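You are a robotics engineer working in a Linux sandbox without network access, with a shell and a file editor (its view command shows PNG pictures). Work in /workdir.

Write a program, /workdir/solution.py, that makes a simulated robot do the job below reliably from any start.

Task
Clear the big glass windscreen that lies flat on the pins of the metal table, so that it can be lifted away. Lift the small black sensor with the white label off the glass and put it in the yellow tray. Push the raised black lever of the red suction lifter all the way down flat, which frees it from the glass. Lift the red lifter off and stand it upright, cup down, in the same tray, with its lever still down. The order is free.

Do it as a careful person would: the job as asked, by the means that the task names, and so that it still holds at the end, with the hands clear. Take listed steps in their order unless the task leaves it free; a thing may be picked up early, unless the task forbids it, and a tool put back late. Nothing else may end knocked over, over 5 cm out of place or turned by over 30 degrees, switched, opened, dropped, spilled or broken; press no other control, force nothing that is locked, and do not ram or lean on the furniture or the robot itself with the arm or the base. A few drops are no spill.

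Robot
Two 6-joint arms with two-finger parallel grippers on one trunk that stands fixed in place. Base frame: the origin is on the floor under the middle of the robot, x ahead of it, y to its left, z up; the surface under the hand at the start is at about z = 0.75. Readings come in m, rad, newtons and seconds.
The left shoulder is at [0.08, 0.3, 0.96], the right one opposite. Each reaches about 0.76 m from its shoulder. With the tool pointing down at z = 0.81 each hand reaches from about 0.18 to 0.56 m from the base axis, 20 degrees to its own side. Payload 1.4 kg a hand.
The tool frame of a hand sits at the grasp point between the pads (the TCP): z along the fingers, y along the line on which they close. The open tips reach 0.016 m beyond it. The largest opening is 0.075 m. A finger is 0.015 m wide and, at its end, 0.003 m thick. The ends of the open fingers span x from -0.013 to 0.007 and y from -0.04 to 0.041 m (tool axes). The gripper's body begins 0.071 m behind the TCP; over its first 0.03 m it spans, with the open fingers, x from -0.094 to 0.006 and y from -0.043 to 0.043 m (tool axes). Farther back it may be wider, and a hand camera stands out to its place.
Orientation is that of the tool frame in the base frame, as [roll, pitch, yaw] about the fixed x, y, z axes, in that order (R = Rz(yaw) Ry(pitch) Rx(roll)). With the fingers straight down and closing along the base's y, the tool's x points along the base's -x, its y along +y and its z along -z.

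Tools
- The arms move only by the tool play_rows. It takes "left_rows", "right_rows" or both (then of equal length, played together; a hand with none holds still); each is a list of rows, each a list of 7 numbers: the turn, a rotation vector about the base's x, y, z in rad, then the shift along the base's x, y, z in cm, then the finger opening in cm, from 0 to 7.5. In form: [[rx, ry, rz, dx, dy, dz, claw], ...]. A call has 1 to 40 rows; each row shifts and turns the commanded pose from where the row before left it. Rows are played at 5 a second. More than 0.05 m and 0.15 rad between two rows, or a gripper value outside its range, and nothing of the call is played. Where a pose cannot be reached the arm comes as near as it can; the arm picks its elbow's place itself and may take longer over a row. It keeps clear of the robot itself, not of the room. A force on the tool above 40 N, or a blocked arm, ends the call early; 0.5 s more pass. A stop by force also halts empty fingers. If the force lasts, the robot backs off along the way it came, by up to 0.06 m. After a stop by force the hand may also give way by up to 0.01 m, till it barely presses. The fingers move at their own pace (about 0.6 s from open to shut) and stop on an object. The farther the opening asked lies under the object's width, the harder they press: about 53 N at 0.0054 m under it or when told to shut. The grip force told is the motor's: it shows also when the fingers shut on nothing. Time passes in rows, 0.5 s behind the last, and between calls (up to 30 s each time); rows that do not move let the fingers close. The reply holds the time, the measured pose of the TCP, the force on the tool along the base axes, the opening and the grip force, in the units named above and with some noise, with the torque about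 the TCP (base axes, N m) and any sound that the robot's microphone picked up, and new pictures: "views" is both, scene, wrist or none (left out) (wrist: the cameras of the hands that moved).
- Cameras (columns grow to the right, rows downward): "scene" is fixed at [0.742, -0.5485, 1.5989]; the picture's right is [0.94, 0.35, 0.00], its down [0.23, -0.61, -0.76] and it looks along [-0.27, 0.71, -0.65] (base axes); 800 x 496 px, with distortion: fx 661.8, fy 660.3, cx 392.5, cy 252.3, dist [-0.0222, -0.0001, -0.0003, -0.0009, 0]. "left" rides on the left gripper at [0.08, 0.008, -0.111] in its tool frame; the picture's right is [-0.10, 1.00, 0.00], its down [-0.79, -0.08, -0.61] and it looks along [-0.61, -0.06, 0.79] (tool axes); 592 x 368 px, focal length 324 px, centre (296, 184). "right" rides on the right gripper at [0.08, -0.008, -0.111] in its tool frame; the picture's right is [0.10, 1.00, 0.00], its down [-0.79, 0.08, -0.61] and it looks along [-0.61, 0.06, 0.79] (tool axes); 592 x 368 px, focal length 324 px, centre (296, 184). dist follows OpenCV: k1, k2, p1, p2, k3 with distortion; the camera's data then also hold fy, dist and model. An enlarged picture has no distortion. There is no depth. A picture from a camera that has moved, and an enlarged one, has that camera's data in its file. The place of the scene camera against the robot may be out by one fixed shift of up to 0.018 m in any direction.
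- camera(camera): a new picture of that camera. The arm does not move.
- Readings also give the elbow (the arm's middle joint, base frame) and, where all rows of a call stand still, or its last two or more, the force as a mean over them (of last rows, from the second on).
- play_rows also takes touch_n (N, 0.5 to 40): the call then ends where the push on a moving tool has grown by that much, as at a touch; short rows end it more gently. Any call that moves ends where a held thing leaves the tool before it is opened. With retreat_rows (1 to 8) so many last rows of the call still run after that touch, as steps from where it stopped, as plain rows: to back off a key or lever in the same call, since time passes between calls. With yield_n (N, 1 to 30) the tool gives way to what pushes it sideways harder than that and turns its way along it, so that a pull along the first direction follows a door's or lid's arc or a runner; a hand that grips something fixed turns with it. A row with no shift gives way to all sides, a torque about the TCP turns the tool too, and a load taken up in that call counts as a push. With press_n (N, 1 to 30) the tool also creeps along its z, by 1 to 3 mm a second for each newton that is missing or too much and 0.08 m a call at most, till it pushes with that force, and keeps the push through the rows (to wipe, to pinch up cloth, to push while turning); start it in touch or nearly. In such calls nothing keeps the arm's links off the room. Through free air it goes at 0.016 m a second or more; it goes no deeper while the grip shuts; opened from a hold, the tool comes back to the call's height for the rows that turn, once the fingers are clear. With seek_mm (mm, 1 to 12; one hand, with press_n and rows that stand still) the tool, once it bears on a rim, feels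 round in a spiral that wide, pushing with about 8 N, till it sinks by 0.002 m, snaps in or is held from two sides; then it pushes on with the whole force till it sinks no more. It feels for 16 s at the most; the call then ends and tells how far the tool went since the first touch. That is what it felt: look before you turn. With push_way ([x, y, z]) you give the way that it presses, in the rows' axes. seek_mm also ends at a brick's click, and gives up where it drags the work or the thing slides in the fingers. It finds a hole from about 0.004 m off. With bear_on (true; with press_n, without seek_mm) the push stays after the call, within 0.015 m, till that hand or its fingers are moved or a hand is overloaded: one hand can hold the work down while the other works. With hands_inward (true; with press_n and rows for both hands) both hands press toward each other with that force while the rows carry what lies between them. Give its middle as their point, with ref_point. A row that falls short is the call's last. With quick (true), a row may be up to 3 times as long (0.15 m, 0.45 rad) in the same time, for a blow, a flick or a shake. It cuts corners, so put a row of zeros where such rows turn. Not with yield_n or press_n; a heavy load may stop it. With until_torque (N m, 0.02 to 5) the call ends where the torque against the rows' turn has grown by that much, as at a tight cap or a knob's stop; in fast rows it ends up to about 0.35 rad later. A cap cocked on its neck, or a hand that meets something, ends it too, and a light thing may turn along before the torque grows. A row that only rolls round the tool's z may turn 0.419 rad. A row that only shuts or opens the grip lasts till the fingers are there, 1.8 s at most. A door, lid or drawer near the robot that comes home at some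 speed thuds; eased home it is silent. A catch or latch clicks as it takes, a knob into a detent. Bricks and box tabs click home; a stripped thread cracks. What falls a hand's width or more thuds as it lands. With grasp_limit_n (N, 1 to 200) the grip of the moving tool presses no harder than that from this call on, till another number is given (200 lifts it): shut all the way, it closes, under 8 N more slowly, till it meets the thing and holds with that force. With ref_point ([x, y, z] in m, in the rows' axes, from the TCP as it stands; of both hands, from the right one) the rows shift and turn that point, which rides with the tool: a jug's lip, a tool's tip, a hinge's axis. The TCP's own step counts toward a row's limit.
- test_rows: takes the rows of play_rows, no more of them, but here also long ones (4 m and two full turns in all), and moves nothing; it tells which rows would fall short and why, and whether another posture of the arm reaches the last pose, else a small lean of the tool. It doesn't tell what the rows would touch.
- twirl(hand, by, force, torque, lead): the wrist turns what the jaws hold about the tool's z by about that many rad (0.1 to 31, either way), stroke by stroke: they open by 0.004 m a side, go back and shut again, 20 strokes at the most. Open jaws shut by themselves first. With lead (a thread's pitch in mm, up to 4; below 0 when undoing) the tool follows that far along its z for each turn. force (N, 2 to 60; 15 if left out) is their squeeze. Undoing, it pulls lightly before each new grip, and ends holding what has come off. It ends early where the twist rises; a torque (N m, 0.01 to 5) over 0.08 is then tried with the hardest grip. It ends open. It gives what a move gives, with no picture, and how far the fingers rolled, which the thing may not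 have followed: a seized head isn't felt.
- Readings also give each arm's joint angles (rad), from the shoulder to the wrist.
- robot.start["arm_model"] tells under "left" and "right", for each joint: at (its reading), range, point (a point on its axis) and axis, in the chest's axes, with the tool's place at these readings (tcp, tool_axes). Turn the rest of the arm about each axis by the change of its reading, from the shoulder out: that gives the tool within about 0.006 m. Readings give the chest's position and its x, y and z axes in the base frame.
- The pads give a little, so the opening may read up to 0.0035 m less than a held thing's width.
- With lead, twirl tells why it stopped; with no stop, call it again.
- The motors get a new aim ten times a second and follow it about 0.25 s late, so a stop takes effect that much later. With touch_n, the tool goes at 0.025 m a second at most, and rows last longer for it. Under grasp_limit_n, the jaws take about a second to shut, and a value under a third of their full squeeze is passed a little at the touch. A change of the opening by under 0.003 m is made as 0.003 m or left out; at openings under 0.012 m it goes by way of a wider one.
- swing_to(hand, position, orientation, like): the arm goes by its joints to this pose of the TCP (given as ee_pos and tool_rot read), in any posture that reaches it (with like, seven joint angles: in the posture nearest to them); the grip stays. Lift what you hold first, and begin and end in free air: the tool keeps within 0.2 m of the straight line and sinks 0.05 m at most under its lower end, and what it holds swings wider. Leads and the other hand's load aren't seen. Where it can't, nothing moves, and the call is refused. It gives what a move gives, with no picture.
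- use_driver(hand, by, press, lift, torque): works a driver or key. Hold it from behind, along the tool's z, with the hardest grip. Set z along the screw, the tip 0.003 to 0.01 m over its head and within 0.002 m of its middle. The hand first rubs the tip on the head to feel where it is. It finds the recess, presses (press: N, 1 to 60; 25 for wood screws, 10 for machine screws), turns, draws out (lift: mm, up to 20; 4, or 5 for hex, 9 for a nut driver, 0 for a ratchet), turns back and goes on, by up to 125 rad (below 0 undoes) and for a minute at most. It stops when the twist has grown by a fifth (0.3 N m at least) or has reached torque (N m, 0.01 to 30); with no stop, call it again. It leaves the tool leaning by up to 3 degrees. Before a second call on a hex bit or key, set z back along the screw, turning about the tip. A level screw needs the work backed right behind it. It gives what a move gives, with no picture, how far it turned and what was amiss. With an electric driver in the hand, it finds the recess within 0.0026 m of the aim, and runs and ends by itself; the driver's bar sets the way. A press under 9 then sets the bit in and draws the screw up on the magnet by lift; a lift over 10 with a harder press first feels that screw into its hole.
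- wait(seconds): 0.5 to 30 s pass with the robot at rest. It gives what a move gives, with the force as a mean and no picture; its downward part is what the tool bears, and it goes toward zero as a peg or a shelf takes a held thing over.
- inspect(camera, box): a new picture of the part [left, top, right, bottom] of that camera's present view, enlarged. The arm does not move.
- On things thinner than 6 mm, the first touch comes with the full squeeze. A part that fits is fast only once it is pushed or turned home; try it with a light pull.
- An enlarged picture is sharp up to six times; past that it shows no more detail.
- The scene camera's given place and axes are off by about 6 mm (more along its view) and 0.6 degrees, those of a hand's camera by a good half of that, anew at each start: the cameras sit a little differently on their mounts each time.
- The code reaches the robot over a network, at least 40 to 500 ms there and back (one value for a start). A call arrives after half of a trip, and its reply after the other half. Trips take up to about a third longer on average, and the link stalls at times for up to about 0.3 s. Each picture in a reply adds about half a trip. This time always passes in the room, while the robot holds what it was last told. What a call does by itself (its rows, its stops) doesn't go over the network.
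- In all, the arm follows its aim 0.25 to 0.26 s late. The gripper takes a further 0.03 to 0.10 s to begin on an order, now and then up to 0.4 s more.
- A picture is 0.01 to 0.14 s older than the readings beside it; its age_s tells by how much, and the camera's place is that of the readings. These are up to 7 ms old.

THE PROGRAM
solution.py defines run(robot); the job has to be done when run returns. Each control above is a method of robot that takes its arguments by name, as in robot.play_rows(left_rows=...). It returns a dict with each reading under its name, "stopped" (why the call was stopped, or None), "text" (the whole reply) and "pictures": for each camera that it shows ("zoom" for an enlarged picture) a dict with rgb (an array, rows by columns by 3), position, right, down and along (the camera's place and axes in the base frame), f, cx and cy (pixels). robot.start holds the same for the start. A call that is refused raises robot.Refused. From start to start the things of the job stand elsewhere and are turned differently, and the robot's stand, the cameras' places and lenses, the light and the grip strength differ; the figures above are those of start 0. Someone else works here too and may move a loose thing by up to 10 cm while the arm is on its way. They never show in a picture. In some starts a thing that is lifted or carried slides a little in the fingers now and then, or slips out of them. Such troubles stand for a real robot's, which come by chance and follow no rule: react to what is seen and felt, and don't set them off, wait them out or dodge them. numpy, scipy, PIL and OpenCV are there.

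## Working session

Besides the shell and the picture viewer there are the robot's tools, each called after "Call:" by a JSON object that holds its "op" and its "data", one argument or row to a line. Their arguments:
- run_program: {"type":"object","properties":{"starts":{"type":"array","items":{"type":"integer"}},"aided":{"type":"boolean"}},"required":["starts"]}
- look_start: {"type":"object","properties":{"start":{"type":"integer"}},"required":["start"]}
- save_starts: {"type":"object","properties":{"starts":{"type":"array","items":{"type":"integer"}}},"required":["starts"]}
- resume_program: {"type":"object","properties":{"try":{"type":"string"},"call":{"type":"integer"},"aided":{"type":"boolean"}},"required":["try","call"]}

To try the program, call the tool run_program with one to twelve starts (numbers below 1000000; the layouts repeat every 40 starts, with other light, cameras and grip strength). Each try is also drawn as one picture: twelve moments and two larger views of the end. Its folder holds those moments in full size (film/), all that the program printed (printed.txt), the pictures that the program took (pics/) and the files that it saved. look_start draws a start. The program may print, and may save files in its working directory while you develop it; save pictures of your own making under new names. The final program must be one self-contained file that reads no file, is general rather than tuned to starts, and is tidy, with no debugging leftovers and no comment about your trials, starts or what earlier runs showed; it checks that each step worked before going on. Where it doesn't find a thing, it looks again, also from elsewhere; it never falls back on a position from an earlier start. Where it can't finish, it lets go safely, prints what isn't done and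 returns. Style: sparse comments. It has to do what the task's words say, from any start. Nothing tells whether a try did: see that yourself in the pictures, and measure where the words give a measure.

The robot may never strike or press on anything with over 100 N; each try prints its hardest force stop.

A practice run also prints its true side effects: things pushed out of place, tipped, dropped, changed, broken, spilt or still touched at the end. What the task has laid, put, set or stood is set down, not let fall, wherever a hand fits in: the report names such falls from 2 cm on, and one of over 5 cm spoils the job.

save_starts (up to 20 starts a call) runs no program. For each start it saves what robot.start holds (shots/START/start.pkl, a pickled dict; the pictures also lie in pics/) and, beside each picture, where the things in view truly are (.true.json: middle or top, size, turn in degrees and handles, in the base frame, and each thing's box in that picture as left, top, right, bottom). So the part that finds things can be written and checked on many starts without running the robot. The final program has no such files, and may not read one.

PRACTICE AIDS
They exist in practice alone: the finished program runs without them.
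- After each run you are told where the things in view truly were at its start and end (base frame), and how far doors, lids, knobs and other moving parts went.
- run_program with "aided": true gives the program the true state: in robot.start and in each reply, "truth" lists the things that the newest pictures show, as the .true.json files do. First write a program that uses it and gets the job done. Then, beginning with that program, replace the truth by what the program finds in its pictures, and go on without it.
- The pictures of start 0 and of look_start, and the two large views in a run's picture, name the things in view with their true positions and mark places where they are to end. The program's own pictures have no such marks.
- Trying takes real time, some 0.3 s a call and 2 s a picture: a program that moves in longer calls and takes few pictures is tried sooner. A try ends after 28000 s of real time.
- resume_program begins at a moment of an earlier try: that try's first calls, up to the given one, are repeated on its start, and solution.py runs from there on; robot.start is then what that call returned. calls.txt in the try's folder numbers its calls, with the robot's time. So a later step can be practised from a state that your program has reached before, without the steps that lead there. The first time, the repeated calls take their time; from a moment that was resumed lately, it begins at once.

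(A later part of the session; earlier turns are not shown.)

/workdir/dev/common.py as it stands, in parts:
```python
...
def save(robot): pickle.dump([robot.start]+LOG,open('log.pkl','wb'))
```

Call:
{"op": "run_program", "data": {
  "starts": [413,414,415,416,417,418,419,420,421,422,423,424]
}}

```text
start 413: the program ran to its end; ended at 389 s after 152 calls; force stops 0; side effects: none; picture: runs/050_start413/film.png
truly, at the start (base frame, m): rain sensor middle [0.737, 0.063, 0.979], turned -111.0 degrees; kit tray top [0.403, 0.262, 0.754], turned -7.0 degrees; red lifter lever middle [0.604, 0.206, 1.014], turned to 51.9 degrees (shut 0.0, open 52.0); suction lifter middle [0.62, 0.206, 1.005], turned -90.0 degrees; kit tray middle [0.403, 0.262, 0.767], turned -7.0 degrees; far stop roller middle [0.494, -0.46, 0.901], turned to 0.0 degrees (shut 0.0, open 360.0); near stop roller middle [0.494, -0.09, 0.901], turned to 0.0 degrees (shut 0.0, open 360.0)
truly, at the end (base frame, m): rain sensor middle [0.339, 0.233, 0.765], turned -96.0 degrees; kit tray top [0.404, 0.263, 0.754], turned -6.0 degrees; red lifter lever middle [0.423, 0.25, 0.791], turned to -0.0 degrees (shut 0.0, open 52.0); suction lifter middle [0.434, 0.274, 0.802], turned -25.0 degrees; far stop roller middle [0.494, -0.46, 0.901], turned to 0.0 degrees (shut 0.0, open 360.0)
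truly, parts that move: red lifter lever turns from 0 (shut) to 52 (open) degrees: 51.9 at the start, 0 to 51.9 on the way, -0 at the end; far stop roller turns from 0 (shut) to 360 (open) degrees: 0 at the start, 0 to 0 on the way, 0 at the end; near stop roller turns from 0 (shut) to 360 (open) degrees: 0 at the start, 0 to 0 on the way, 0 at the end; glass feeler slides from 0 (shut) to 25 (open) mm: 10.8 at the start, 10.8 to 10.8 on the way, 10.8 at the end
Done.

start 414: the program ran to its end; ended at 365 s after 160 calls; force stops 0; side effects: none; picture: runs/050_start414/film.png
truly, at the start (base frame, m): rain sensor middle [0.74, -0.12, 0.984], turned -125.0 degrees; kit tray top [0.387, 0.025, 0.754], turned 39.0 degrees; red lifter lever middle [0.604, 0.106, 1.014], turned to 51.9 degrees (shut 0.0, open 52.0); suction lifter middle [0.62, 0.106, 1.005], turned -90.0 degrees; near stop roller middle [0.494, -0.19, 0.901], turned to 0.0 degrees (shut 0.0, open 360.0); far stop roller middle [0.494, -0.56, 0.901], turned to 0.0 degrees (shut 0.0, open 360.0); kit tray middle [0.387, 0.025, 0.767], turned 39.0 degrees
truly, at the end (base frame, m): rain sensor middle [0.326, 0.012, 0.765], turned -154.0 degrees; kit tray top [0.387, 0.024, 0.754], turned 39.0 degrees; red lifter lever middle [0.396, 0.047, 0.791], turned to -0.0 degrees (shut 0.0, open 52.0); suction lifter middle [0.418, 0.032, 0.802], turned -125.0 degrees; far stop roller middle [0.494, -0.56, 0.901], turned to 0.0 degrees (shut 0.0, open 360.0)
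truly, parts that move: red lifter lever turns from 0 (shut) to 52 (open) degrees: 51.9 at the start, 0 to 51.9 on the way, -0 at the end; near stop roller turns from 0 (shut) to 360 (open) degrees: 0 at the start, 0 to 0 on the way, 0 at the end; far stop roller turns from 0 (shut) to 360 (open) degrees: 0 at the start, 0 to 0 on the way, 0 at the end
Done.

start 415: the program ran to its end; ended at 340 s after 144 calls; force stops 0; side effects: none; picture: runs/050_start415/film.png
truly, at the start (base frame, m): rain sensor middle [0.72, -0.096, 0.985], turned 116.0 degrees; kit tray top [0.473, 0.181, 0.754], turned -43.0 degrees; red lifter lever middle [0.654, 0.156, 1.014], turned to 51.9 degrees (shut 0.0, open 52.0); suction lifter middle [0.67, 0.156, 1.005], turned -90.0 degrees; kit tray middle [0.473, 0.181, 0.767], turned -43.0 degrees; near stop roller middle [0.544, -0.14, 0.901], turned to 0.0 degrees (shut 0.0, open 360.0); far stop roller middle [0.544, -0.51, 0.901], turned to 0.0 degrees (shut 0.0, open 360.0); glass feeler middle [0.79, 0.47, 0.88], slid to 0.0108 (shut 0.0, open 0.025)
truly, at the end (base frame, m): rain sensor middle [0.409, 0.2, 0.765], turned 164.0 degrees; kit tray top [0.474, 0.181, 0.754], turned -43.0 degrees; red lifter lever middle [0.485, 0.155, 0.791], turned to -0.0 degrees (shut 0.0, open 52.0); suction lifter middle [0.504, 0.174, 0.802], turned -46.0 degrees
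truly, parts that move: red lifter lever turns from 0 (shut) to 52 (open) degrees: 51.9 at the start, -0 to 51.9 on the way, -0 at the end; near stop roller turns from 0 (shut) to 360 (open) degrees: 0 at the start, 0 to 0 on the way, 0 at the end; far stop roller turns from 0 (shut) to 360 (open) degrees: 0 at the start, 0 to 0 on the way, 0 at the end; glass feeler slides from 0 (shut) to 25 (open) mm: 10.8 at the start, 10.8 to 10.8 on the way, 10.8 at the end
Done.

start 416: the program ran to its end; ended at 389 s after 148 calls; force stops 0; side effects: none; picture: runs/050_start416/film.png
truly, at the start (base frame, m): rain sensor middle [0.726, -0.014, 0.981], turned 70.0 degrees; kit tray top [0.411, 0.037, 0.754], turned -2.0 degrees; red lifter lever middle [0.654, 0.156, 1.014], turned to 51.9 degrees (shut 0.0, open 52.0); suction lifter middle [0.67, 0.156, 1.005], turned -90.0 degrees; near stop roller middle [0.544, -0.14, 0.901], turned to 0.0 degrees (shut 0.0, open 360.0); far stop roller middle [0.544, -0.51, 0.901], turned to 0.0 degrees (shut 0.0, open 360.0); kit tray middle [0.411, 0.037, 0.767], turned -2.0 degrees; glass feeler middle [0.79, 0.47, 0.88], slid to 0.0108 (shut 0.0, open 0.025)
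truly, at the end (base frame, m): rain sensor middle [0.354, 0.071, 0.765], turned -23.0 degrees; kit tray top [0.412, 0.037, 0.754], turned -2.0 degrees; red lifter lever middle [0.414, 0.025, 0.791], turned to -0.0 degrees (shut 0.0, open 52.0); suction lifter middle [0.44, 0.032, 0.802], turned -75.0 degrees; far stop roller middle [0.544, -0.51, 0.901], turned to 0.0 degrees (shut 0.0, open 360.0)
truly, parts that move: red lifter lever turns from 0 (shut) to 52 (open) degrees: 51.9 at the start, -0 to 51.9 on the way, -0 at the end; near stop roller turns from 0 (shut) to 360 (open) degrees: 0 at the start, 0 to 0 on the way, 0 at the end; far stop roller turns from 0 (shut) to 360 (open) degrees: 0 at the start, 0 to 0 on the way, 0 at the end; glass feeler slides from 0 (shut) to 25 (open) mm: 10.8 at the start, 10.8 to 10.8 on the way, 10.8 at the end
Done.

start 417: the program ran to its end; ended at 361 s after 149 calls; force stops 0; side effects: none; picture: runs/050_start417/film.png
truly, at the start (base frame, m): rain sensor middle [0.461, -0.607, 0.983], turned 92.0 degrees; kit tray top [0.217, -0.251, 0.754], turned 152.0 degrees; red lifter lever middle [0.538, -0.388, 1.014], turned to 51.9 degrees (shut 0.0, open 52.0); suction lifter middle [0.548, -0.399, 1.005], turned -135.0 degrees; near stop roller middle [0.25, -0.519, 0.901], turned to 0.0 degrees (shut 0.0, open 360.0); far stop roller middle [-0.011, -0.781, 0.901], turned to 0.0 degrees (shut 0.0, open 360.0); kit tray middle [0.217, -0.251, 0.767], turned 152.0 degrees
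truly, at the end (base frame, m): rain sensor middle [0.203, -0.204, 0.765], turned 140.0 degrees; red lifter lever middle [0.266, -0.252, 0.791], turned to -0.0 degrees (shut 0.0, open 52.0); suction lifter middle [0.261, -0.278, 0.802], turned 170.0 degrees; near stop roller middle [0.25, -0.519, 0.901], turned to 0.0 degrees (shut 0.0, open 360.0); far stop roller middle [-0.011, -0.781, 0.901], turned to 0.0 degrees (shut 0.0, open 360.0); black-edged windscreen middle [0.519, -0.934, 0.937], turned 135.0 degrees
truly, parts that move: red lifter lever turns from 0 (shut) to 52 (open) degrees: 51.9 at the start, -0 to 51.9 on the way, -0 at the end; near stop roller turns from 0 (shut) to 360 (open) degrees: 0 at the start, 0 to 0 on the way, 0 at the end; far stop roller turns from 0 (shut) to 360 (open) degrees: 0 at the start, 0 to 0 on the way, 0 at the end; glass feeler slides from 0 (shut) to 25 (open) mm: 10.8 at the start, 10.8 to 10.8 on the way, 10.8 at the end
Done.

start 418: the program ran to its end; ended at 280 s after 132 calls; force stops 0; side effects: none; picture: runs/050_start418/film.png
truly, at the start (base frame, m): rain sensor middle [0.665, -0.066, 0.984], turned -28.0 degrees; kit tray top [0.364, -0.087, 0.754], turned -93.0 degrees; red lifter lever middle [0.654, 0.156, 1.014], turned to 51.9 degrees (shut 0.0, open 52.0); suction lifter middle [0.67, 0.156, 1.005], turned -90.0 degrees; near stop roller middle [0.544, -0.14, 0.901], turned to 0.0 degrees (shut 0.0, open 360.0); kit tray middle [0.364, -0.087, 0.767], turned -93.0 degrees; far stop roller middle [0.544, -0.51, 0.901], turned to 0.0 degrees (shut 0.0, open 360.0)
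truly, at the end (base frame, m): rain sensor middle [0.331, -0.157, 0.765], turned 85.0 degrees; kit tray top [0.366, -0.09, 0.754], turned -94.0 degrees; red lifter lever middle [0.347, -0.072, 0.791], turned to -0.0 degrees (shut 0.0, open 52.0); suction lifter middle [0.374, -0.069, 0.802], turned -85.0 degrees; far stop roller middle [0.544, -0.51, 0.901], turned to 0.0 degrees (shut 0.0, open 360.0)
truly, parts that move: red lifter lever turns from 0 (shut) to 52 (open) degrees: 51.9 at the start, -0 to 51.9 on the way, -0 at the end; near stop roller turns from 0 (shut) to 360 (open) degrees: 0 at the start, 0 to 0 on the way, 0 at the end; far stop roller turns from 0 (shut) to 360 (open) degrees: 0 at the start, 0 to 0 on the way, 0 at the end; glass feeler slides from 0 (shut) to 25 (open) mm: 10.8 at the start, 10.8 to 10.8 on the way, 10.8 at the end
Done.

start 419: the program ran to its end; ended at 350 s after 161 calls; force stops 0; side effects: none; picture: runs/050_start419/film.png
truly, at the start (base frame, m): rain sensor middle [0.748, -0.179, 0.982], turned 18.0 degrees; kit tray top [0.32, -0.093, 0.754], turned -112.0 degrees; red lifter lever middle [0.604, 0.006, 1.014], turned to 51.9 degrees (shut 0.0, open 52.0); suction lifter middle [0.62, 0.006, 1.005], turned -90.0 degrees; near stop roller middle [0.494, -0.29, 0.901], turned to 0.0 degrees (shut 0.0, open 360.0); kit tray middle [0.32, -0.093, 0.767], turned -112.0 degrees; far stop roller middle [0.494, -0.66, 0.901], turned to 0.0 degrees (shut 0.0, open 360.0)
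truly, at the end (base frame, m): rain sensor middle [0.315, -0.018, 0.765], turned 80.0 degrees; kit tray top [0.323, -0.093, 0.754], turned -111.0 degrees; red lifter lever middle [0.295, -0.114, 0.791], turned to -0.0 degrees (shut 0.0, open 52.0); suction lifter middle [0.322, -0.116, 0.802], turned -94.0 degrees; far stop roller middle [0.494, -0.66, 0.901], turned to 0.0 degrees (shut 0.0, open 360.0); near stop roller middle [0.494, -0.29, 0.901], turned to 0.0 degrees (shut 0.0, open 360.0)
truly, parts that move: red lifter lever turns from 0 (shut) to 52 (open) degrees: 51.9 at the start, 0 to 51.9 on the way, -0 at the end; near stop roller turns from 0 (shut) to 360 (open) degrees: 0 at the start, 0 to 0 on the way, 0 at the end; far stop roller turns from 0 (shut) to 360 (open) degrees: 0 at the start, 0 to 0 on the way, 0 at the end; glass feeler slides from 0 (shut) to 25 (open) mm: 10.8 at the start, 10.8 to 10.8 on the way, 10.8 at the end
Done.

start 420: the program ran to its end; ended at 376 s after 140 calls; force stops 0; side effects: none; picture: runs/050_start420/film.png
truly, at the start (base frame, m): rain sensor middle [0.694, -0.126, 0.978], turned 102.0 degrees; kit tray top [0.298, -0.07, 0.754], turned -109.0 degrees; red lifter lever middle [0.604, 0.006, 1.014], turned to 51.9 degrees (shut 0.0, open 52.0); suction lifter middle [0.62, 0.006, 1.005], turned -90.0 degrees; near stop roller middle [0.494, -0.29, 0.901], turned to 0.0 degrees (shut 0.0, open 360.0); kit tray middle [0.298, -0.07, 0.767], turned -109.0 degrees; far stop roller middle [0.494, -0.66, 0.901], turned to 0.0 degrees (shut 0.0, open 360.0)
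truly, at the end (base frame, m): rain sensor middle [0.247, -0.107, 0.765], turned -131.0 degrees; kit tray top [0.299, -0.07, 0.754], turned -109.0 degrees; red lifter lever middle [0.292, -0.056, 0.791], turned to -0.0 degrees (shut 0.0, open 52.0); suction lifter middle [0.317, -0.048, 0.802], turned -74.0 degrees; far stop roller middle [0.494, -0.66, 0.901], turned to 0.0 degrees (shut 0.0, open 360.0); near stop roller middle [0.494, -0.29, 0.901], turned to 0.0 degrees (shut 0.0, open 360.0)
truly, parts that move: red lifter lever turns from 0 (shut) to 52 (open) degrees: 51.9 at the start, 0 to 51.9 on the way, -0 at the end; near stop roller turns from 0 (shut) to 360 (open) degrees: 0 at the start, 0 to 0 on the way, 0 at the end; far stop roller turns from 0 (shut) to 360 (open) degrees: 0 at the start, 0 to 0 on the way, 0 at the end; glass feeler slides from 0 (shut) to 25 (open) mm: 10.8 at the start, 10.8 to 10.8 on the way, 10.8 at the end
Done.

start 421: the program ran to its end; ended at 265 s after 130 calls; force stops 0; side effects: none; picture: runs/050_start421/film.png
truly, at the start (base frame, m): rain sensor middle [0.665, -0.111, 0.983], turned -140.0 degrees; kit tray top [0.391, -0.076, 0.754], turned 140.0 degrees; red lifter lever middle [0.704, 0.106, 1.014], turned to 51.9 degrees (shut 0.0, open 52.0); suction lifter middle [0.72, 0.106, 1.005], turned -90.0 degrees; near stop roller middle [0.594, -0.19, 0.901], turned to 0.0 degrees (shut 0.0, open 360.0); kit tray middle [0.391, -0.076, 0.767], turned 140.0 degrees; far stop roller middle [0.594, -0.56, 0.901], turned to 0.0 degrees (shut 0.0, open 360.0)
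truly, at the end (base frame, m): rain sensor middle [0.368, -0.007, 0.765], turned -61.0 degrees; kit tray top [0.392, -0.077, 0.754], turned 140.0 degrees; red lifter lever middle [0.395, -0.081, 0.791], turned to -0.0 degrees (shut 0.0, open 52.0); suction lifter middle [0.416, -0.099, 0.802], turned -131.0 degrees
truly, parts that move: red lifter lever turns from 0 (shut) to 52 (open) degrees: 51.9 at the start, -0 to 51.9 on the way, -0 at the end; near stop roller turns from 0 (shut) to 360 (open) degrees: 0 at the start, 0 to 0 on the way, 0 at the end; far stop roller turns from 0 (shut) to 360 (open) degrees: 0 at the start, 0 to 0 on the way, 0 at the end; glass feeler slides from 0 (shut) to 25 (open) mm: 10.8 at the start, 10.8 to 10.8 on the way, 10.8 at the end
Done.

start 422: the program ran to its end; ended at 263 s after 131 calls; force stops 0; side effects: none; picture: runs/050_start422/film.png
truly, at the start (base frame, m): rain sensor middle [0.622, -0.155, 0.983], turned -171.0 degrees; kit tray top [0.408, -0.145, 0.754], turned 167.0 degrees; red lifter lever middle [0.654, 0.056, 1.014], turned to 51.9 degrees (shut 0.0, open 52.0); suction lifter middle [0.67, 0.056, 1.005], turned -90.0 degrees; near stop roller middle [0.544, -0.24, 0.901], turned to 0.0 degrees (shut 0.0, open 360.0); kit tray middle [0.408, -0.145, 0.767], turned 167.0 degrees; far stop roller middle [0.544, -0.61, 0.901], turned to 0.0 degrees (shut 0.0, open 360.0)
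truly, at the end (base frame, m): rain sensor middle [0.355, -0.105, 0.765], turned 155.0 degrees; kit tray top [0.408, -0.146, 0.754], turned 167.0 degrees; red lifter lever middle [0.413, -0.16, 0.791], turned to -0.0 degrees (shut 0.0, open 52.0); suction lifter middle [0.44, -0.162, 0.802], turned -94.0 degrees; far stop roller middle [0.544, -0.61, 0.901], turned to 0.0 degrees (shut 0.0, open 360.0)
truly, parts that move: red lifter lever turns from 0 (shut) to 52 (open) degrees: 51.9 at the start, -0 to 51.9 on the way, -0 at the end; near stop roller turns from 0 (shut) to 360 (open) degrees: 0 at the start, 0 to 0 on the way, 0 at the end; far stop roller turns from 0 (shut) to 360 (open) degrees: 0 at the start, 0 to 0 on the way, 0 at the end; glass feeler slides from 0 (shut) to 25 (open) mm: 10.8 at the start, 10.8 to 10.8 on the way, 10.8 at the end
Done.

start 423: the program ran to its end; ended at 376 s after 147 calls; force stops 0; side effects: none; picture: runs/050_start423/film.png
truly, at the start (base frame, m): rain sensor middle [0.695, -0.133, 0.984], turned -78.0 degrees; kit tray top [0.333, -0.101, 0.754], turned -4.0 degrees; red lifter lever middle [0.604, 0.106, 1.014], turned to 51.9 degrees (shut 0.0, open 52.0); suction lifter middle [0.62, 0.106, 1.005], turned -90.0 degrees; near stop roller middle [0.494, -0.19, 0.901], turned to 0.0 degrees (shut 0.0, open 360.0); kit tray middle [0.333, -0.101, 0.767], turned -4.0 degrees; far stop roller middle [0.494, -0.56, 0.901], turned to 0.0 degrees (shut 0.0, open 360.0)
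truly, at the end (base frame, m): rain sensor middle [0.269, -0.126, 0.765], turned 23.0 degrees; kit tray top [0.333, -0.101, 0.754], turned -5.0 degrees; red lifter lever middle [0.334, -0.103, 0.791], turned to -0.0 degrees (shut 0.0, open 52.0); suction lifter middle [0.361, -0.101, 0.802], turned -85.0 degrees; far stop roller middle [0.494, -0.56, 0.901], turned to 0.0 degrees (shut 0.0, open 360.0)
truly, parts that move: red lifter lever turns from 0 (shut) to 52 (open) degrees: 51.9 at the start, -0 to 51.9 on the way, -0 at the end; near stop roller turns from 0 (shut) to 360 (open) degrees: 0 at the start, 0 to 0 on the way, 0 at the end; far stop roller turns from 0 (shut) to 360 (open) degrees: 0 at the start, 0 to 0 on the way, 0 at the end
Done.

start 424: the program ran to its end; ended at 311 s after 139 calls; force stops 0; side effects: none; picture: runs/050_start424/film.png
truly, at the start (base frame, m): rain sensor middle [0.471, -0.527, 0.979], turned 112.0 degrees; kit tray top [0.267, -0.19, 0.754], turned -145.0 degrees; red lifter lever middle [0.538, -0.388, 1.014], turned to 51.9 degrees (shut 0.0, open 52.0); suction lifter middle [0.548, -0.399, 1.005], turned -135.0 degrees; near stop roller middle [0.25, -0.519, 0.901], turned to 0.0 degrees (shut 0.0, open 360.0); far stop roller middle [-0.011, -0.781, 0.901], turned to 0.0 degrees (shut 0.0, open 360.0); kit tray middle [0.267, -0.19, 0.767], turned -145.0 degrees
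truly, at the end (base frame, m): rain sensor middle [0.338, -0.124, 0.765], turned -146.0 degrees; red lifter lever middle [0.262, -0.156, 0.791], turned to -0.0 degrees (shut 0.0, open 52.0); suction lifter middle [0.268, -0.183, 0.802], turned -168.0 degrees; near stop roller middle [0.25, -0.519, 0.901], turned to 0.0 degrees (shut 0.0, open 360.0); far stop roller middle [-0.011, -0.781, 0.901], turned to 0.0 degrees (shut 0.0, open 360.0); black-edged windscreen middle [0.519, -0.934, 0.937], turned 135.0 degrees
truly, parts that move: red lifter lever turns from 0 (shut) to 52 (open) degrees: 51.9 at the start, -0 to 51.9 on the way, -0 at the end; near stop roller turns from 0 (shut) to 360 (open) degrees: 0 at the start, 0 to 0 on the way, 0 at the end; far stop roller turns from 0 (shut) to 360 (open) degrees: 0 at the start, 0 to 0 on the way, 0 at the end; glass feeler slides from 0 (shut) to 25 (open) mm: 10.8 at the start, 10.8 to 10.8 on the way, 10.8 at the end
Done.
```

```bash
cd /workdir && python3 - <<'EOF'
import glob
from PIL import Image, ImageDraw
runs=['050_start417','050_start424','049_start403','049_start402','049_start405','049_start406']
M=Image.new('RGB',(1500,622))
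for i,r in enumerate(runs):
    f=[p for p in sorted(glob.glob(f'runs/{r}/pics/*.png')) if 'scene' not in p][-1]
    im=Image.open(f).convert('RGB').resize((500,311),Image.LANCZOS); ImageDraw.Draw(im).text((5,5),r+' '+f.split('/')[-1],fill=(0,255,0),font_size=18); M.paste(im,(500*(i%3),311*(i//3)))
M.save('/tmp/p.png')
EOF
```

```text
(no output)
```

View /tmp/p.png

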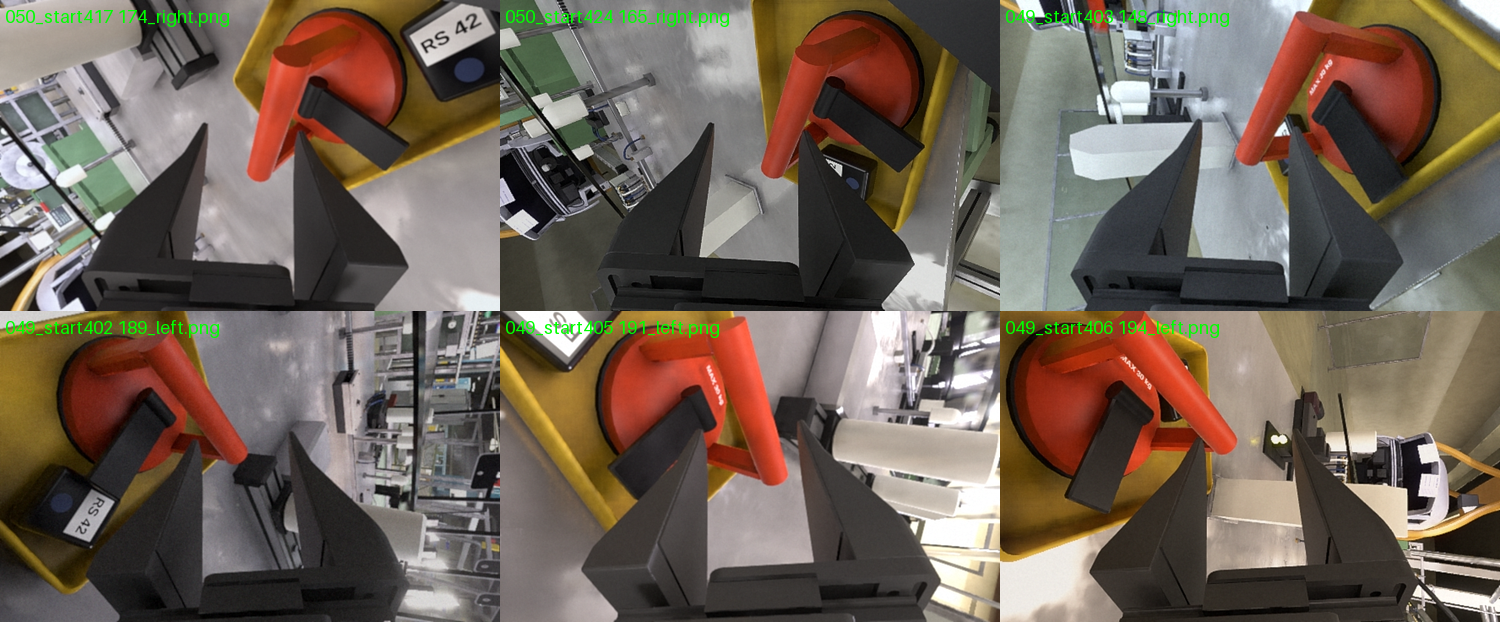

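Call:
{"op": "run_program", "data": {
  "starts": [425,426,427,428,429,430,431,432]
}}

```text
start 425: the program ran to its end; ended at 265 s after 118 calls; force stops 0; side effects: none; picture: runs/051_start425/film.png
truly, at the start (base frame, m): rain sensor middle [0.628, -0.148, 0.985], turned -12.0 degrees; kit tray top [0.444, 0.148, 0.754], turned 170.0 degrees; red lifter lever middle [0.654, 0.106, 1.014], turned to 51.9 degrees (shut 0.0, open 52.0); suction lifter middle [0.67, 0.106, 1.005], turned -90.0 degrees; near stop roller middle [0.544, -0.19, 0.901], turned to 0.0 degrees (shut 0.0, open 360.0); kit tray middle [0.444, 0.148, 0.767], turned 170.0 degrees; glass feeler middle [0.79, 0.42, 0.88], slid to 0.0108 (shut 0.0, open 0.025)
truly, at the end (base frame, m): rain sensor middle [0.37, 0.13, 0.765], turned -11.0 degrees; kit tray top [0.443, 0.148, 0.754], turned 170.0 degrees; red lifter lever middle [0.452, 0.141, 0.791], turned to -0.0 degrees (shut 0.0, open 52.0); suction lifter middle [0.478, 0.144, 0.802], turned -83.0 degrees
truly, parts that move: red lifter lever turns from 0 (shut) to 52 (open) degrees: 51.9 at the start, -0 to 51.9 on the way, -0 at the end; near stop roller turns from 0 (shut) to 360 (open) degrees: 0 at the start, 0 to 0 on the way, 0 at the end; glass feeler slides from 0 (shut) to 25 (open) mm: 10.8 at the start, 10.8 to 10.8 on the way, 10.8 at the end; far stop roller turns from 0 (shut) to 360 (open) degrees: 0 at the start, 0 to 0 on the way, 0 at the end
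Done.

start 426: the program ran to its end; ended at 339 s after 141 calls; force stops 0; side effects: none; picture: runs/051_start426/film.png
truly, at the start (base frame, m): rain sensor middle [0.712, -0.084, 0.982], turned 7.0 degrees; kit tray top [0.336, 0.139, 0.754], turned 160.0 degrees; red lifter lever middle [0.604, 0.106, 1.014], turned to 51.9 degrees (shut 0.0, open 52.0); suction lifter middle [0.62, 0.106, 1.005], turned -90.0 degrees; near stop roller middle [0.494, -0.19, 0.901], turned to 0.0 degrees (shut 0.0, open 360.0); kit tray middle [0.336, 0.139, 0.767], turned 160.0 degrees
truly, at the end (base frame, m): rain sensor middle [0.413, 0.155, 0.765], turned 4.0 degrees; kit tray top [0.34, 0.14, 0.754], turned 160.0 degrees; red lifter lever middle [0.298, 0.137, 0.791], turned to -0.0 degrees (shut 0.0, open 52.0); suction lifter middle [0.324, 0.144, 0.802], turned -76.0 degrees
truly, parts that move: red lifter lever turns from 0 (shut) to 52 (open) degrees: 51.9 at the start, 0 to 51.9 on the way, -0 at the end; near stop roller turns from 0 (shut) to 360 (open) degrees: 0 at the start, 0 to 0 on the way, 0 at the end; glass feeler slides from 0 (shut) to 25 (open) mm: 10.8 at the start, 10.8 to 10.8 on the way, 10.8 at the end
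Done.

start 427: the program ran to its end; ended at 471 s after 187 calls; force stops 0; side effects: none; picture: runs/051_start427/film.png
truly, at the start (base frame, m): rain sensor middle [0.767, 0.001, 0.98], turned -5.0 degrees; kit tray top [0.355, 0.179, 0.754], turned -115.0 degrees; red lifter lever middle [0.654, 0.156, 1.014], turned to 51.9 degrees (shut 0.0, open 52.0); suction lifter middle [0.67, 0.156, 1.005], turned -90.0 degrees; kit tray middle [0.355, 0.179, 0.767], turned -115.0 degrees; near stop roller middle [0.544, -0.14, 0.901], turned to 0.0 degrees (shut 0.0, open 360.0); far stop roller middle [0.544, -0.51, 0.901], turned to 0.0 degrees (shut 0.0, open 360.0); glass feeler middle [0.79, 0.47, 0.88], slid to 0.0108 (shut 0.0, open 0.025)
truly, at the end (base frame, m): rain sensor middle [0.309, 0.138, 0.765], turned 53.0 degrees; kit tray top [0.357, 0.179, 0.754], turned -115.0 degrees; red lifter lever middle [0.357, 0.183, 0.791], turned to -0.0 degrees (shut 0.0, open 52.0); suction lifter middle [0.379, 0.198, 0.802], turned -56.0 degrees
truly, parts that move: red lifter lever turns from 0 (shut) to 52 (open) degrees: 51.9 at the start, -0 to 51.9 on the way, -0 at the end; near stop roller turns from 0 (shut) to 360 (open) degrees: 0 at the start, 0 to 0 on the way, 0 at the end; far stop roller turns from 0 (shut) to 360 (open) degrees: 0 at the start, 0 to 0 on the way, 0 at the end; glass feeler slides from 0 (shut) to 25 (open) mm: 10.8 at the start, 10.8 to 10.8 on the way, 10.8 at the end
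Setback: the right arm had to stop (stopped in row 7 (right hand): the held thing left the tool; the commanded pose is now the measured one).
Done.

start 428: the program ran to its end; ended at 282 s after 137 calls; force stops 0; side effects: none; picture: runs/051_start428/film.png
truly, at the start (base frame, m): rain sensor middle [0.676, -0.063, 0.983], turned -114.0 degrees; kit tray top [0.463, 0.106, 0.754], turned -130.0 degrees; red lifter lever middle [0.654, 0.156, 1.014], turned to 51.9 degrees (shut 0.0, open 52.0); suction lifter middle [0.67, 0.156, 1.005], turned -90.0 degrees; near stop roller middle [0.544, -0.14, 0.901], turned to 0.0 degrees (shut 0.0, open 360.0); kit tray middle [0.463, 0.106, 0.767], turned -130.0 degrees; far stop roller middle [0.544, -0.51, 0.901], turned to 0.0 degrees (shut 0.0, open 360.0)
truly, at the end (base frame, m): rain sensor middle [0.406, 0.076, 0.765], turned -156.0 degrees; kit tray top [0.464, 0.106, 0.754], turned -130.0 degrees; red lifter lever middle [0.468, 0.111, 0.791], turned to -0.0 degrees (shut 0.0, open 52.0); suction lifter middle [0.492, 0.123, 0.802], turned -65.0 degrees; far stop roller middle [0.544, -0.51, 0.901], turned to 0.0 degrees (shut 0.0, open 360.0)
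truly, parts that move: red lifter lever turns from 0 (shut) to 52 (open) degrees: 51.9 at the start, -0 to 51.9 on the way, -0 at the end; near stop roller turns from 0 (shut) to 360 (open) degrees: 0 at the start, 0 to 0 on the way, 0 at the end; far stop roller turns from 0 (shut) to 360 (open) degrees: 0 at the start, 0 to 0 on the way, 0 at the end; glass feeler slides from 0 (shut) to 25 (open) mm: 10.8 at the start, 10.8 to 10.8 on the way, 10.8 at the end
Done.

start 429: the program ran to its end; ended at 305 s after 119 calls; force stops 0; side effects: none; picture: runs/051_start429/film.png
truly, at the start (base frame, m): rain sensor middle [0.656, -0.175, 0.982], turned 103.0 degrees; kit tray top [0.333, 0.074, 0.754], turned -82.0 degrees; red lifter lever middle [0.604, 0.006, 1.014], turned to 51.9 degrees (shut 0.0, open 52.0); suction lifter middle [0.62, 0.006, 1.005], turned -90.0 degrees; near stop roller middle [0.494, -0.29, 0.901], turned to 0.0 degrees (shut 0.0, open 360.0); kit tray middle [0.333, 0.074, 0.767], turned -82.0 degrees; far stop roller middle [0.494, -0.66, 0.901], turned to 0.0 degrees (shut 0.0, open 360.0)
truly, at the end (base frame, m): rain sensor middle [0.294, 0.132, 0.765], turned 113.0 degrees; kit tray top [0.336, 0.073, 0.754], turned -81.0 degrees; red lifter lever middle [0.318, 0.05, 0.791], turned to -0.0 degrees (shut 0.0, open 52.0); suction lifter middle [0.345, 0.047, 0.802], turned -95.0 degrees; far stop roller middle [0.494, -0.66, 0.901], turned to 0.0 degrees (shut 0.0, open 360.0); near stop roller middle [0.494, -0.29, 0.901], turned to 0.0 degrees (shut 0.0, open 360.0)
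truly, parts that move: red lifter lever turns from 0 (shut) to 52 (open) degrees: 51.9 at the start, 0 to 51.9 on the way, -0 at the end; near stop roller turns from 0 (shut) to 360 (open) degrees: 0 at the start, 0 to 0 on the way, 0 at the end; far stop roller turns from 0 (shut) to 360 (open) degrees: 0 at the start, 0 to 0 on the way, 0 at the end
Done.

start 430: the program ran to its end; ended at 330 s after 148 calls; force stops 0; side effects: none; picture: runs/051_start430/film.png
truly, at the start (base frame, m): rain sensor middle [0.666, -0.147, 0.983], turned -44.0 degrees; kit tray top [0.336, -0.026, 0.754], turned 41.0 degrees; red lifter lever middle [0.654, 0.056, 1.014], turned to 51.9 degrees (shut 0.0, open 52.0); suction lifter middle [0.67, 0.056, 1.005], turned -90.0 degrees; near stop roller middle [0.544, -0.24, 0.901], turned to 0.0 degrees (shut 0.0, open 360.0); kit tray middle [0.336, -0.026, 0.767], turned 41.0 degrees; far stop roller middle [0.544, -0.61, 0.901], turned to 0.0 degrees (shut 0.0, open 360.0)
truly, at the end (base frame, m): rain sensor middle [0.407, -0.01, 0.765], turned 19.0 degrees; kit tray top [0.337, -0.028, 0.754], turned 41.0 degrees; red lifter lever middle [0.303, -0.037, 0.791], turned to -0.0 degrees (shut 0.0, open 52.0); suction lifter middle [0.326, -0.051, 0.802], turned -121.0 degrees; far stop roller middle [0.544, -0.61, 0.901], turned to 0.0 degrees (shut 0.0, open 360.0)
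truly, parts that move: red lifter lever turns from 0 (shut) to 52 (open) degrees: 51.9 at the start, -0 to 51.9 on the way, -0 at the end; near stop roller turns from 0 (shut) to 360 (open) degrees: 0 at the start, 0 to 0 on the way, 0 at the end; far stop roller turns from 0 (shut) to 360 (open) degrees: 0 at the start, 0 to 0 on the way, 0 at the end; glass feeler slides from 0 (shut) to 25 (open) mm: 10.8 at the start, 10.8 to 10.8 on the way, 10.8 at the end
Done.

start 431: the program ran to its end; ended at 356 s after 150 calls; force stops 0; side effects: none; picture: runs/051_start431/film.png
truly, at the start (base frame, m): rain sensor middle [0.674, -0.157, 0.983], turned -120.0 degrees; kit tray top [0.286, -0.042, 0.754], turned -90.0 degrees; red lifter lever middle [0.554, 0.056, 1.014], turned to 51.9 degrees (shut 0.0, open 52.0); suction lifter middle [0.57, 0.056, 1.005], turned -90.0 degrees; near stop roller middle [0.444, -0.24, 0.901], turned to 0.0 degrees (shut 0.0, open 360.0); kit tray middle [0.286, -0.042, 0.767], turned -90.0 degrees; far stop roller middle [0.444, -0.61, 0.901], turned to 0.0 degrees (shut 0.0, open 360.0)
truly, at the end (base frame, m): rain sensor middle [0.26, 0.029, 0.765], turned -78.0 degrees; kit tray top [0.286, -0.038, 0.754], turned -90.0 degrees; red lifter lever middle [0.268, -0.065, 0.791], turned to -0.0 degrees (shut 0.0, open 52.0); suction lifter middle [0.293, -0.056, 0.802], turned -70.0 degrees; far stop roller middle [0.444, -0.61, 0.901], turned to 0.0 degrees (shut 0.0, open 360.0); near stop roller middle [0.444, -0.24, 0.901], turned to 0.0 degrees (shut 0.0, open 360.0)
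truly, parts that move: red lifter lever turns from 0 (shut) to 52 (open) degrees: 51.9 at the start, 0 to 51.9 on the way, -0 at the end; near stop roller turns from 0 (shut) to 360 (open) degrees: 0 at the start, 0 to 0 on the way, 0 at the end; far stop roller turns from 0 (shut) to 360 (open) degrees: 0 at the start, 0 to 0 on the way, 0 at the end
Done.

start 432: the program ran to its end; ended at 334 s after 142 calls; force stops 0; side effects: none; picture: runs/051_start432/film.png
truly, at the start (base frame, m): rain sensor middle [0.606, -0.171, 0.984], turned 57.0 degrees; kit tray top [0.44, 0.043, 0.754], turned -98.0 degrees; red lifter lever middle [0.604, 0.056, 1.014], turned to 51.9 degrees (shut 0.0, open 52.0); suction lifter middle [0.62, 0.056, 1.005], turned -90.0 degrees; near stop roller middle [0.494, -0.24, 0.901], turned to 0.0 degrees (shut 0.0, open 360.0); kit tray middle [0.44, 0.043, 0.767], turned -98.0 degrees; glass feeler middle [0.74, 0.37, 0.88], slid to 0.0108 (shut 0.0, open 0.025)
truly, at the end (base frame, m): rain sensor middle [0.395, -0.012, 0.765], turned 56.0 degrees; kit tray top [0.44, 0.043, 0.754], turned -99.0 degrees; red lifter lever middle [0.428, 0.055, 0.791], turned to -0.0 degrees (shut 0.0, open 52.0); suction lifter middle [0.454, 0.063, 0.802], turned -73.0 degrees
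truly, parts that move: red lifter lever turns from 0 (shut) to 52 (open) degrees: 51.9 at the start, 0 to 51.9 on the way, -0 at the end; near stop roller turns from 0 (shut) to 360 (open) degrees: 0 at the start, 0 to 0 on the way, 0 at the end; glass feeler slides from 0 (shut) to 25 (open) mm: 10.8 at the start, 10.8 to 10.8 on the way, 10.8 at the end; far stop roller turns from 0 (shut) to 360 (open) degrees: 0 at the start, 0 to 0 on the way, 0 at the end
Setback: the right arm had to stop (stopped in row 5 (right hand): the held thing left the tool; the commanded pose is now the measured one).
Done.
```

```bash
cd /workdir && wc -l solution.py && cmp solution.py dev/solution_v9.py && echo same && python3 -c "import ast;ast.parse(open('solution.py').read())" && grep -n "open(\|truth\|imwrite\|\.save(\|pickle" solution.py | head; grep -n "#" solution.py | head -50
```

```text
1767 solution.py
same
24:# ---------------------------------------------------------------- poses (4 x 4, with any leading axes)
106:# ---------------------------------------------------------------- kinematics
172:# ---------------------------------------------------------------- the things' shapes (origin: middle of the foot)
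218:# ---------------------------------------------------------------- pictures
222:# quality: how well a pose explains the picture; extent: whether enough of the thing shows to rule out other poses
490:# ---------------------------------------------------------------- what is known of the robot and the things
592:    # ------------------------------------------------------------ supports
632:    # ------------------------------------------------------------ sightings
706:# ---------------------------------------------------------------- clearance
821:# ---------------------------------------------------------------- one soft arm
978:# ---------------------------------------------------------------- plans
1074:    # ------------------------------------------------------------ ways and views
1159:    # ------------------------------------------------------------ the tray
1174:    # ------------------------------------------------------------ the sensor
1295:    # ------------------------------------------------------------ the lifter
1343:# ---------------------------------------------------------------- the job
1363:    # ------------------------------------------------------------ moving
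1403:    # ------------------------------------------------------------ looking
1506:    # ------------------------------------------------------------ the tray
1521:    # ------------------------------------------------------------ the sensor
1604:    # ------------------------------------------------------------ the lifter
1680:    # ------------------------------------------------------------ the whole
```

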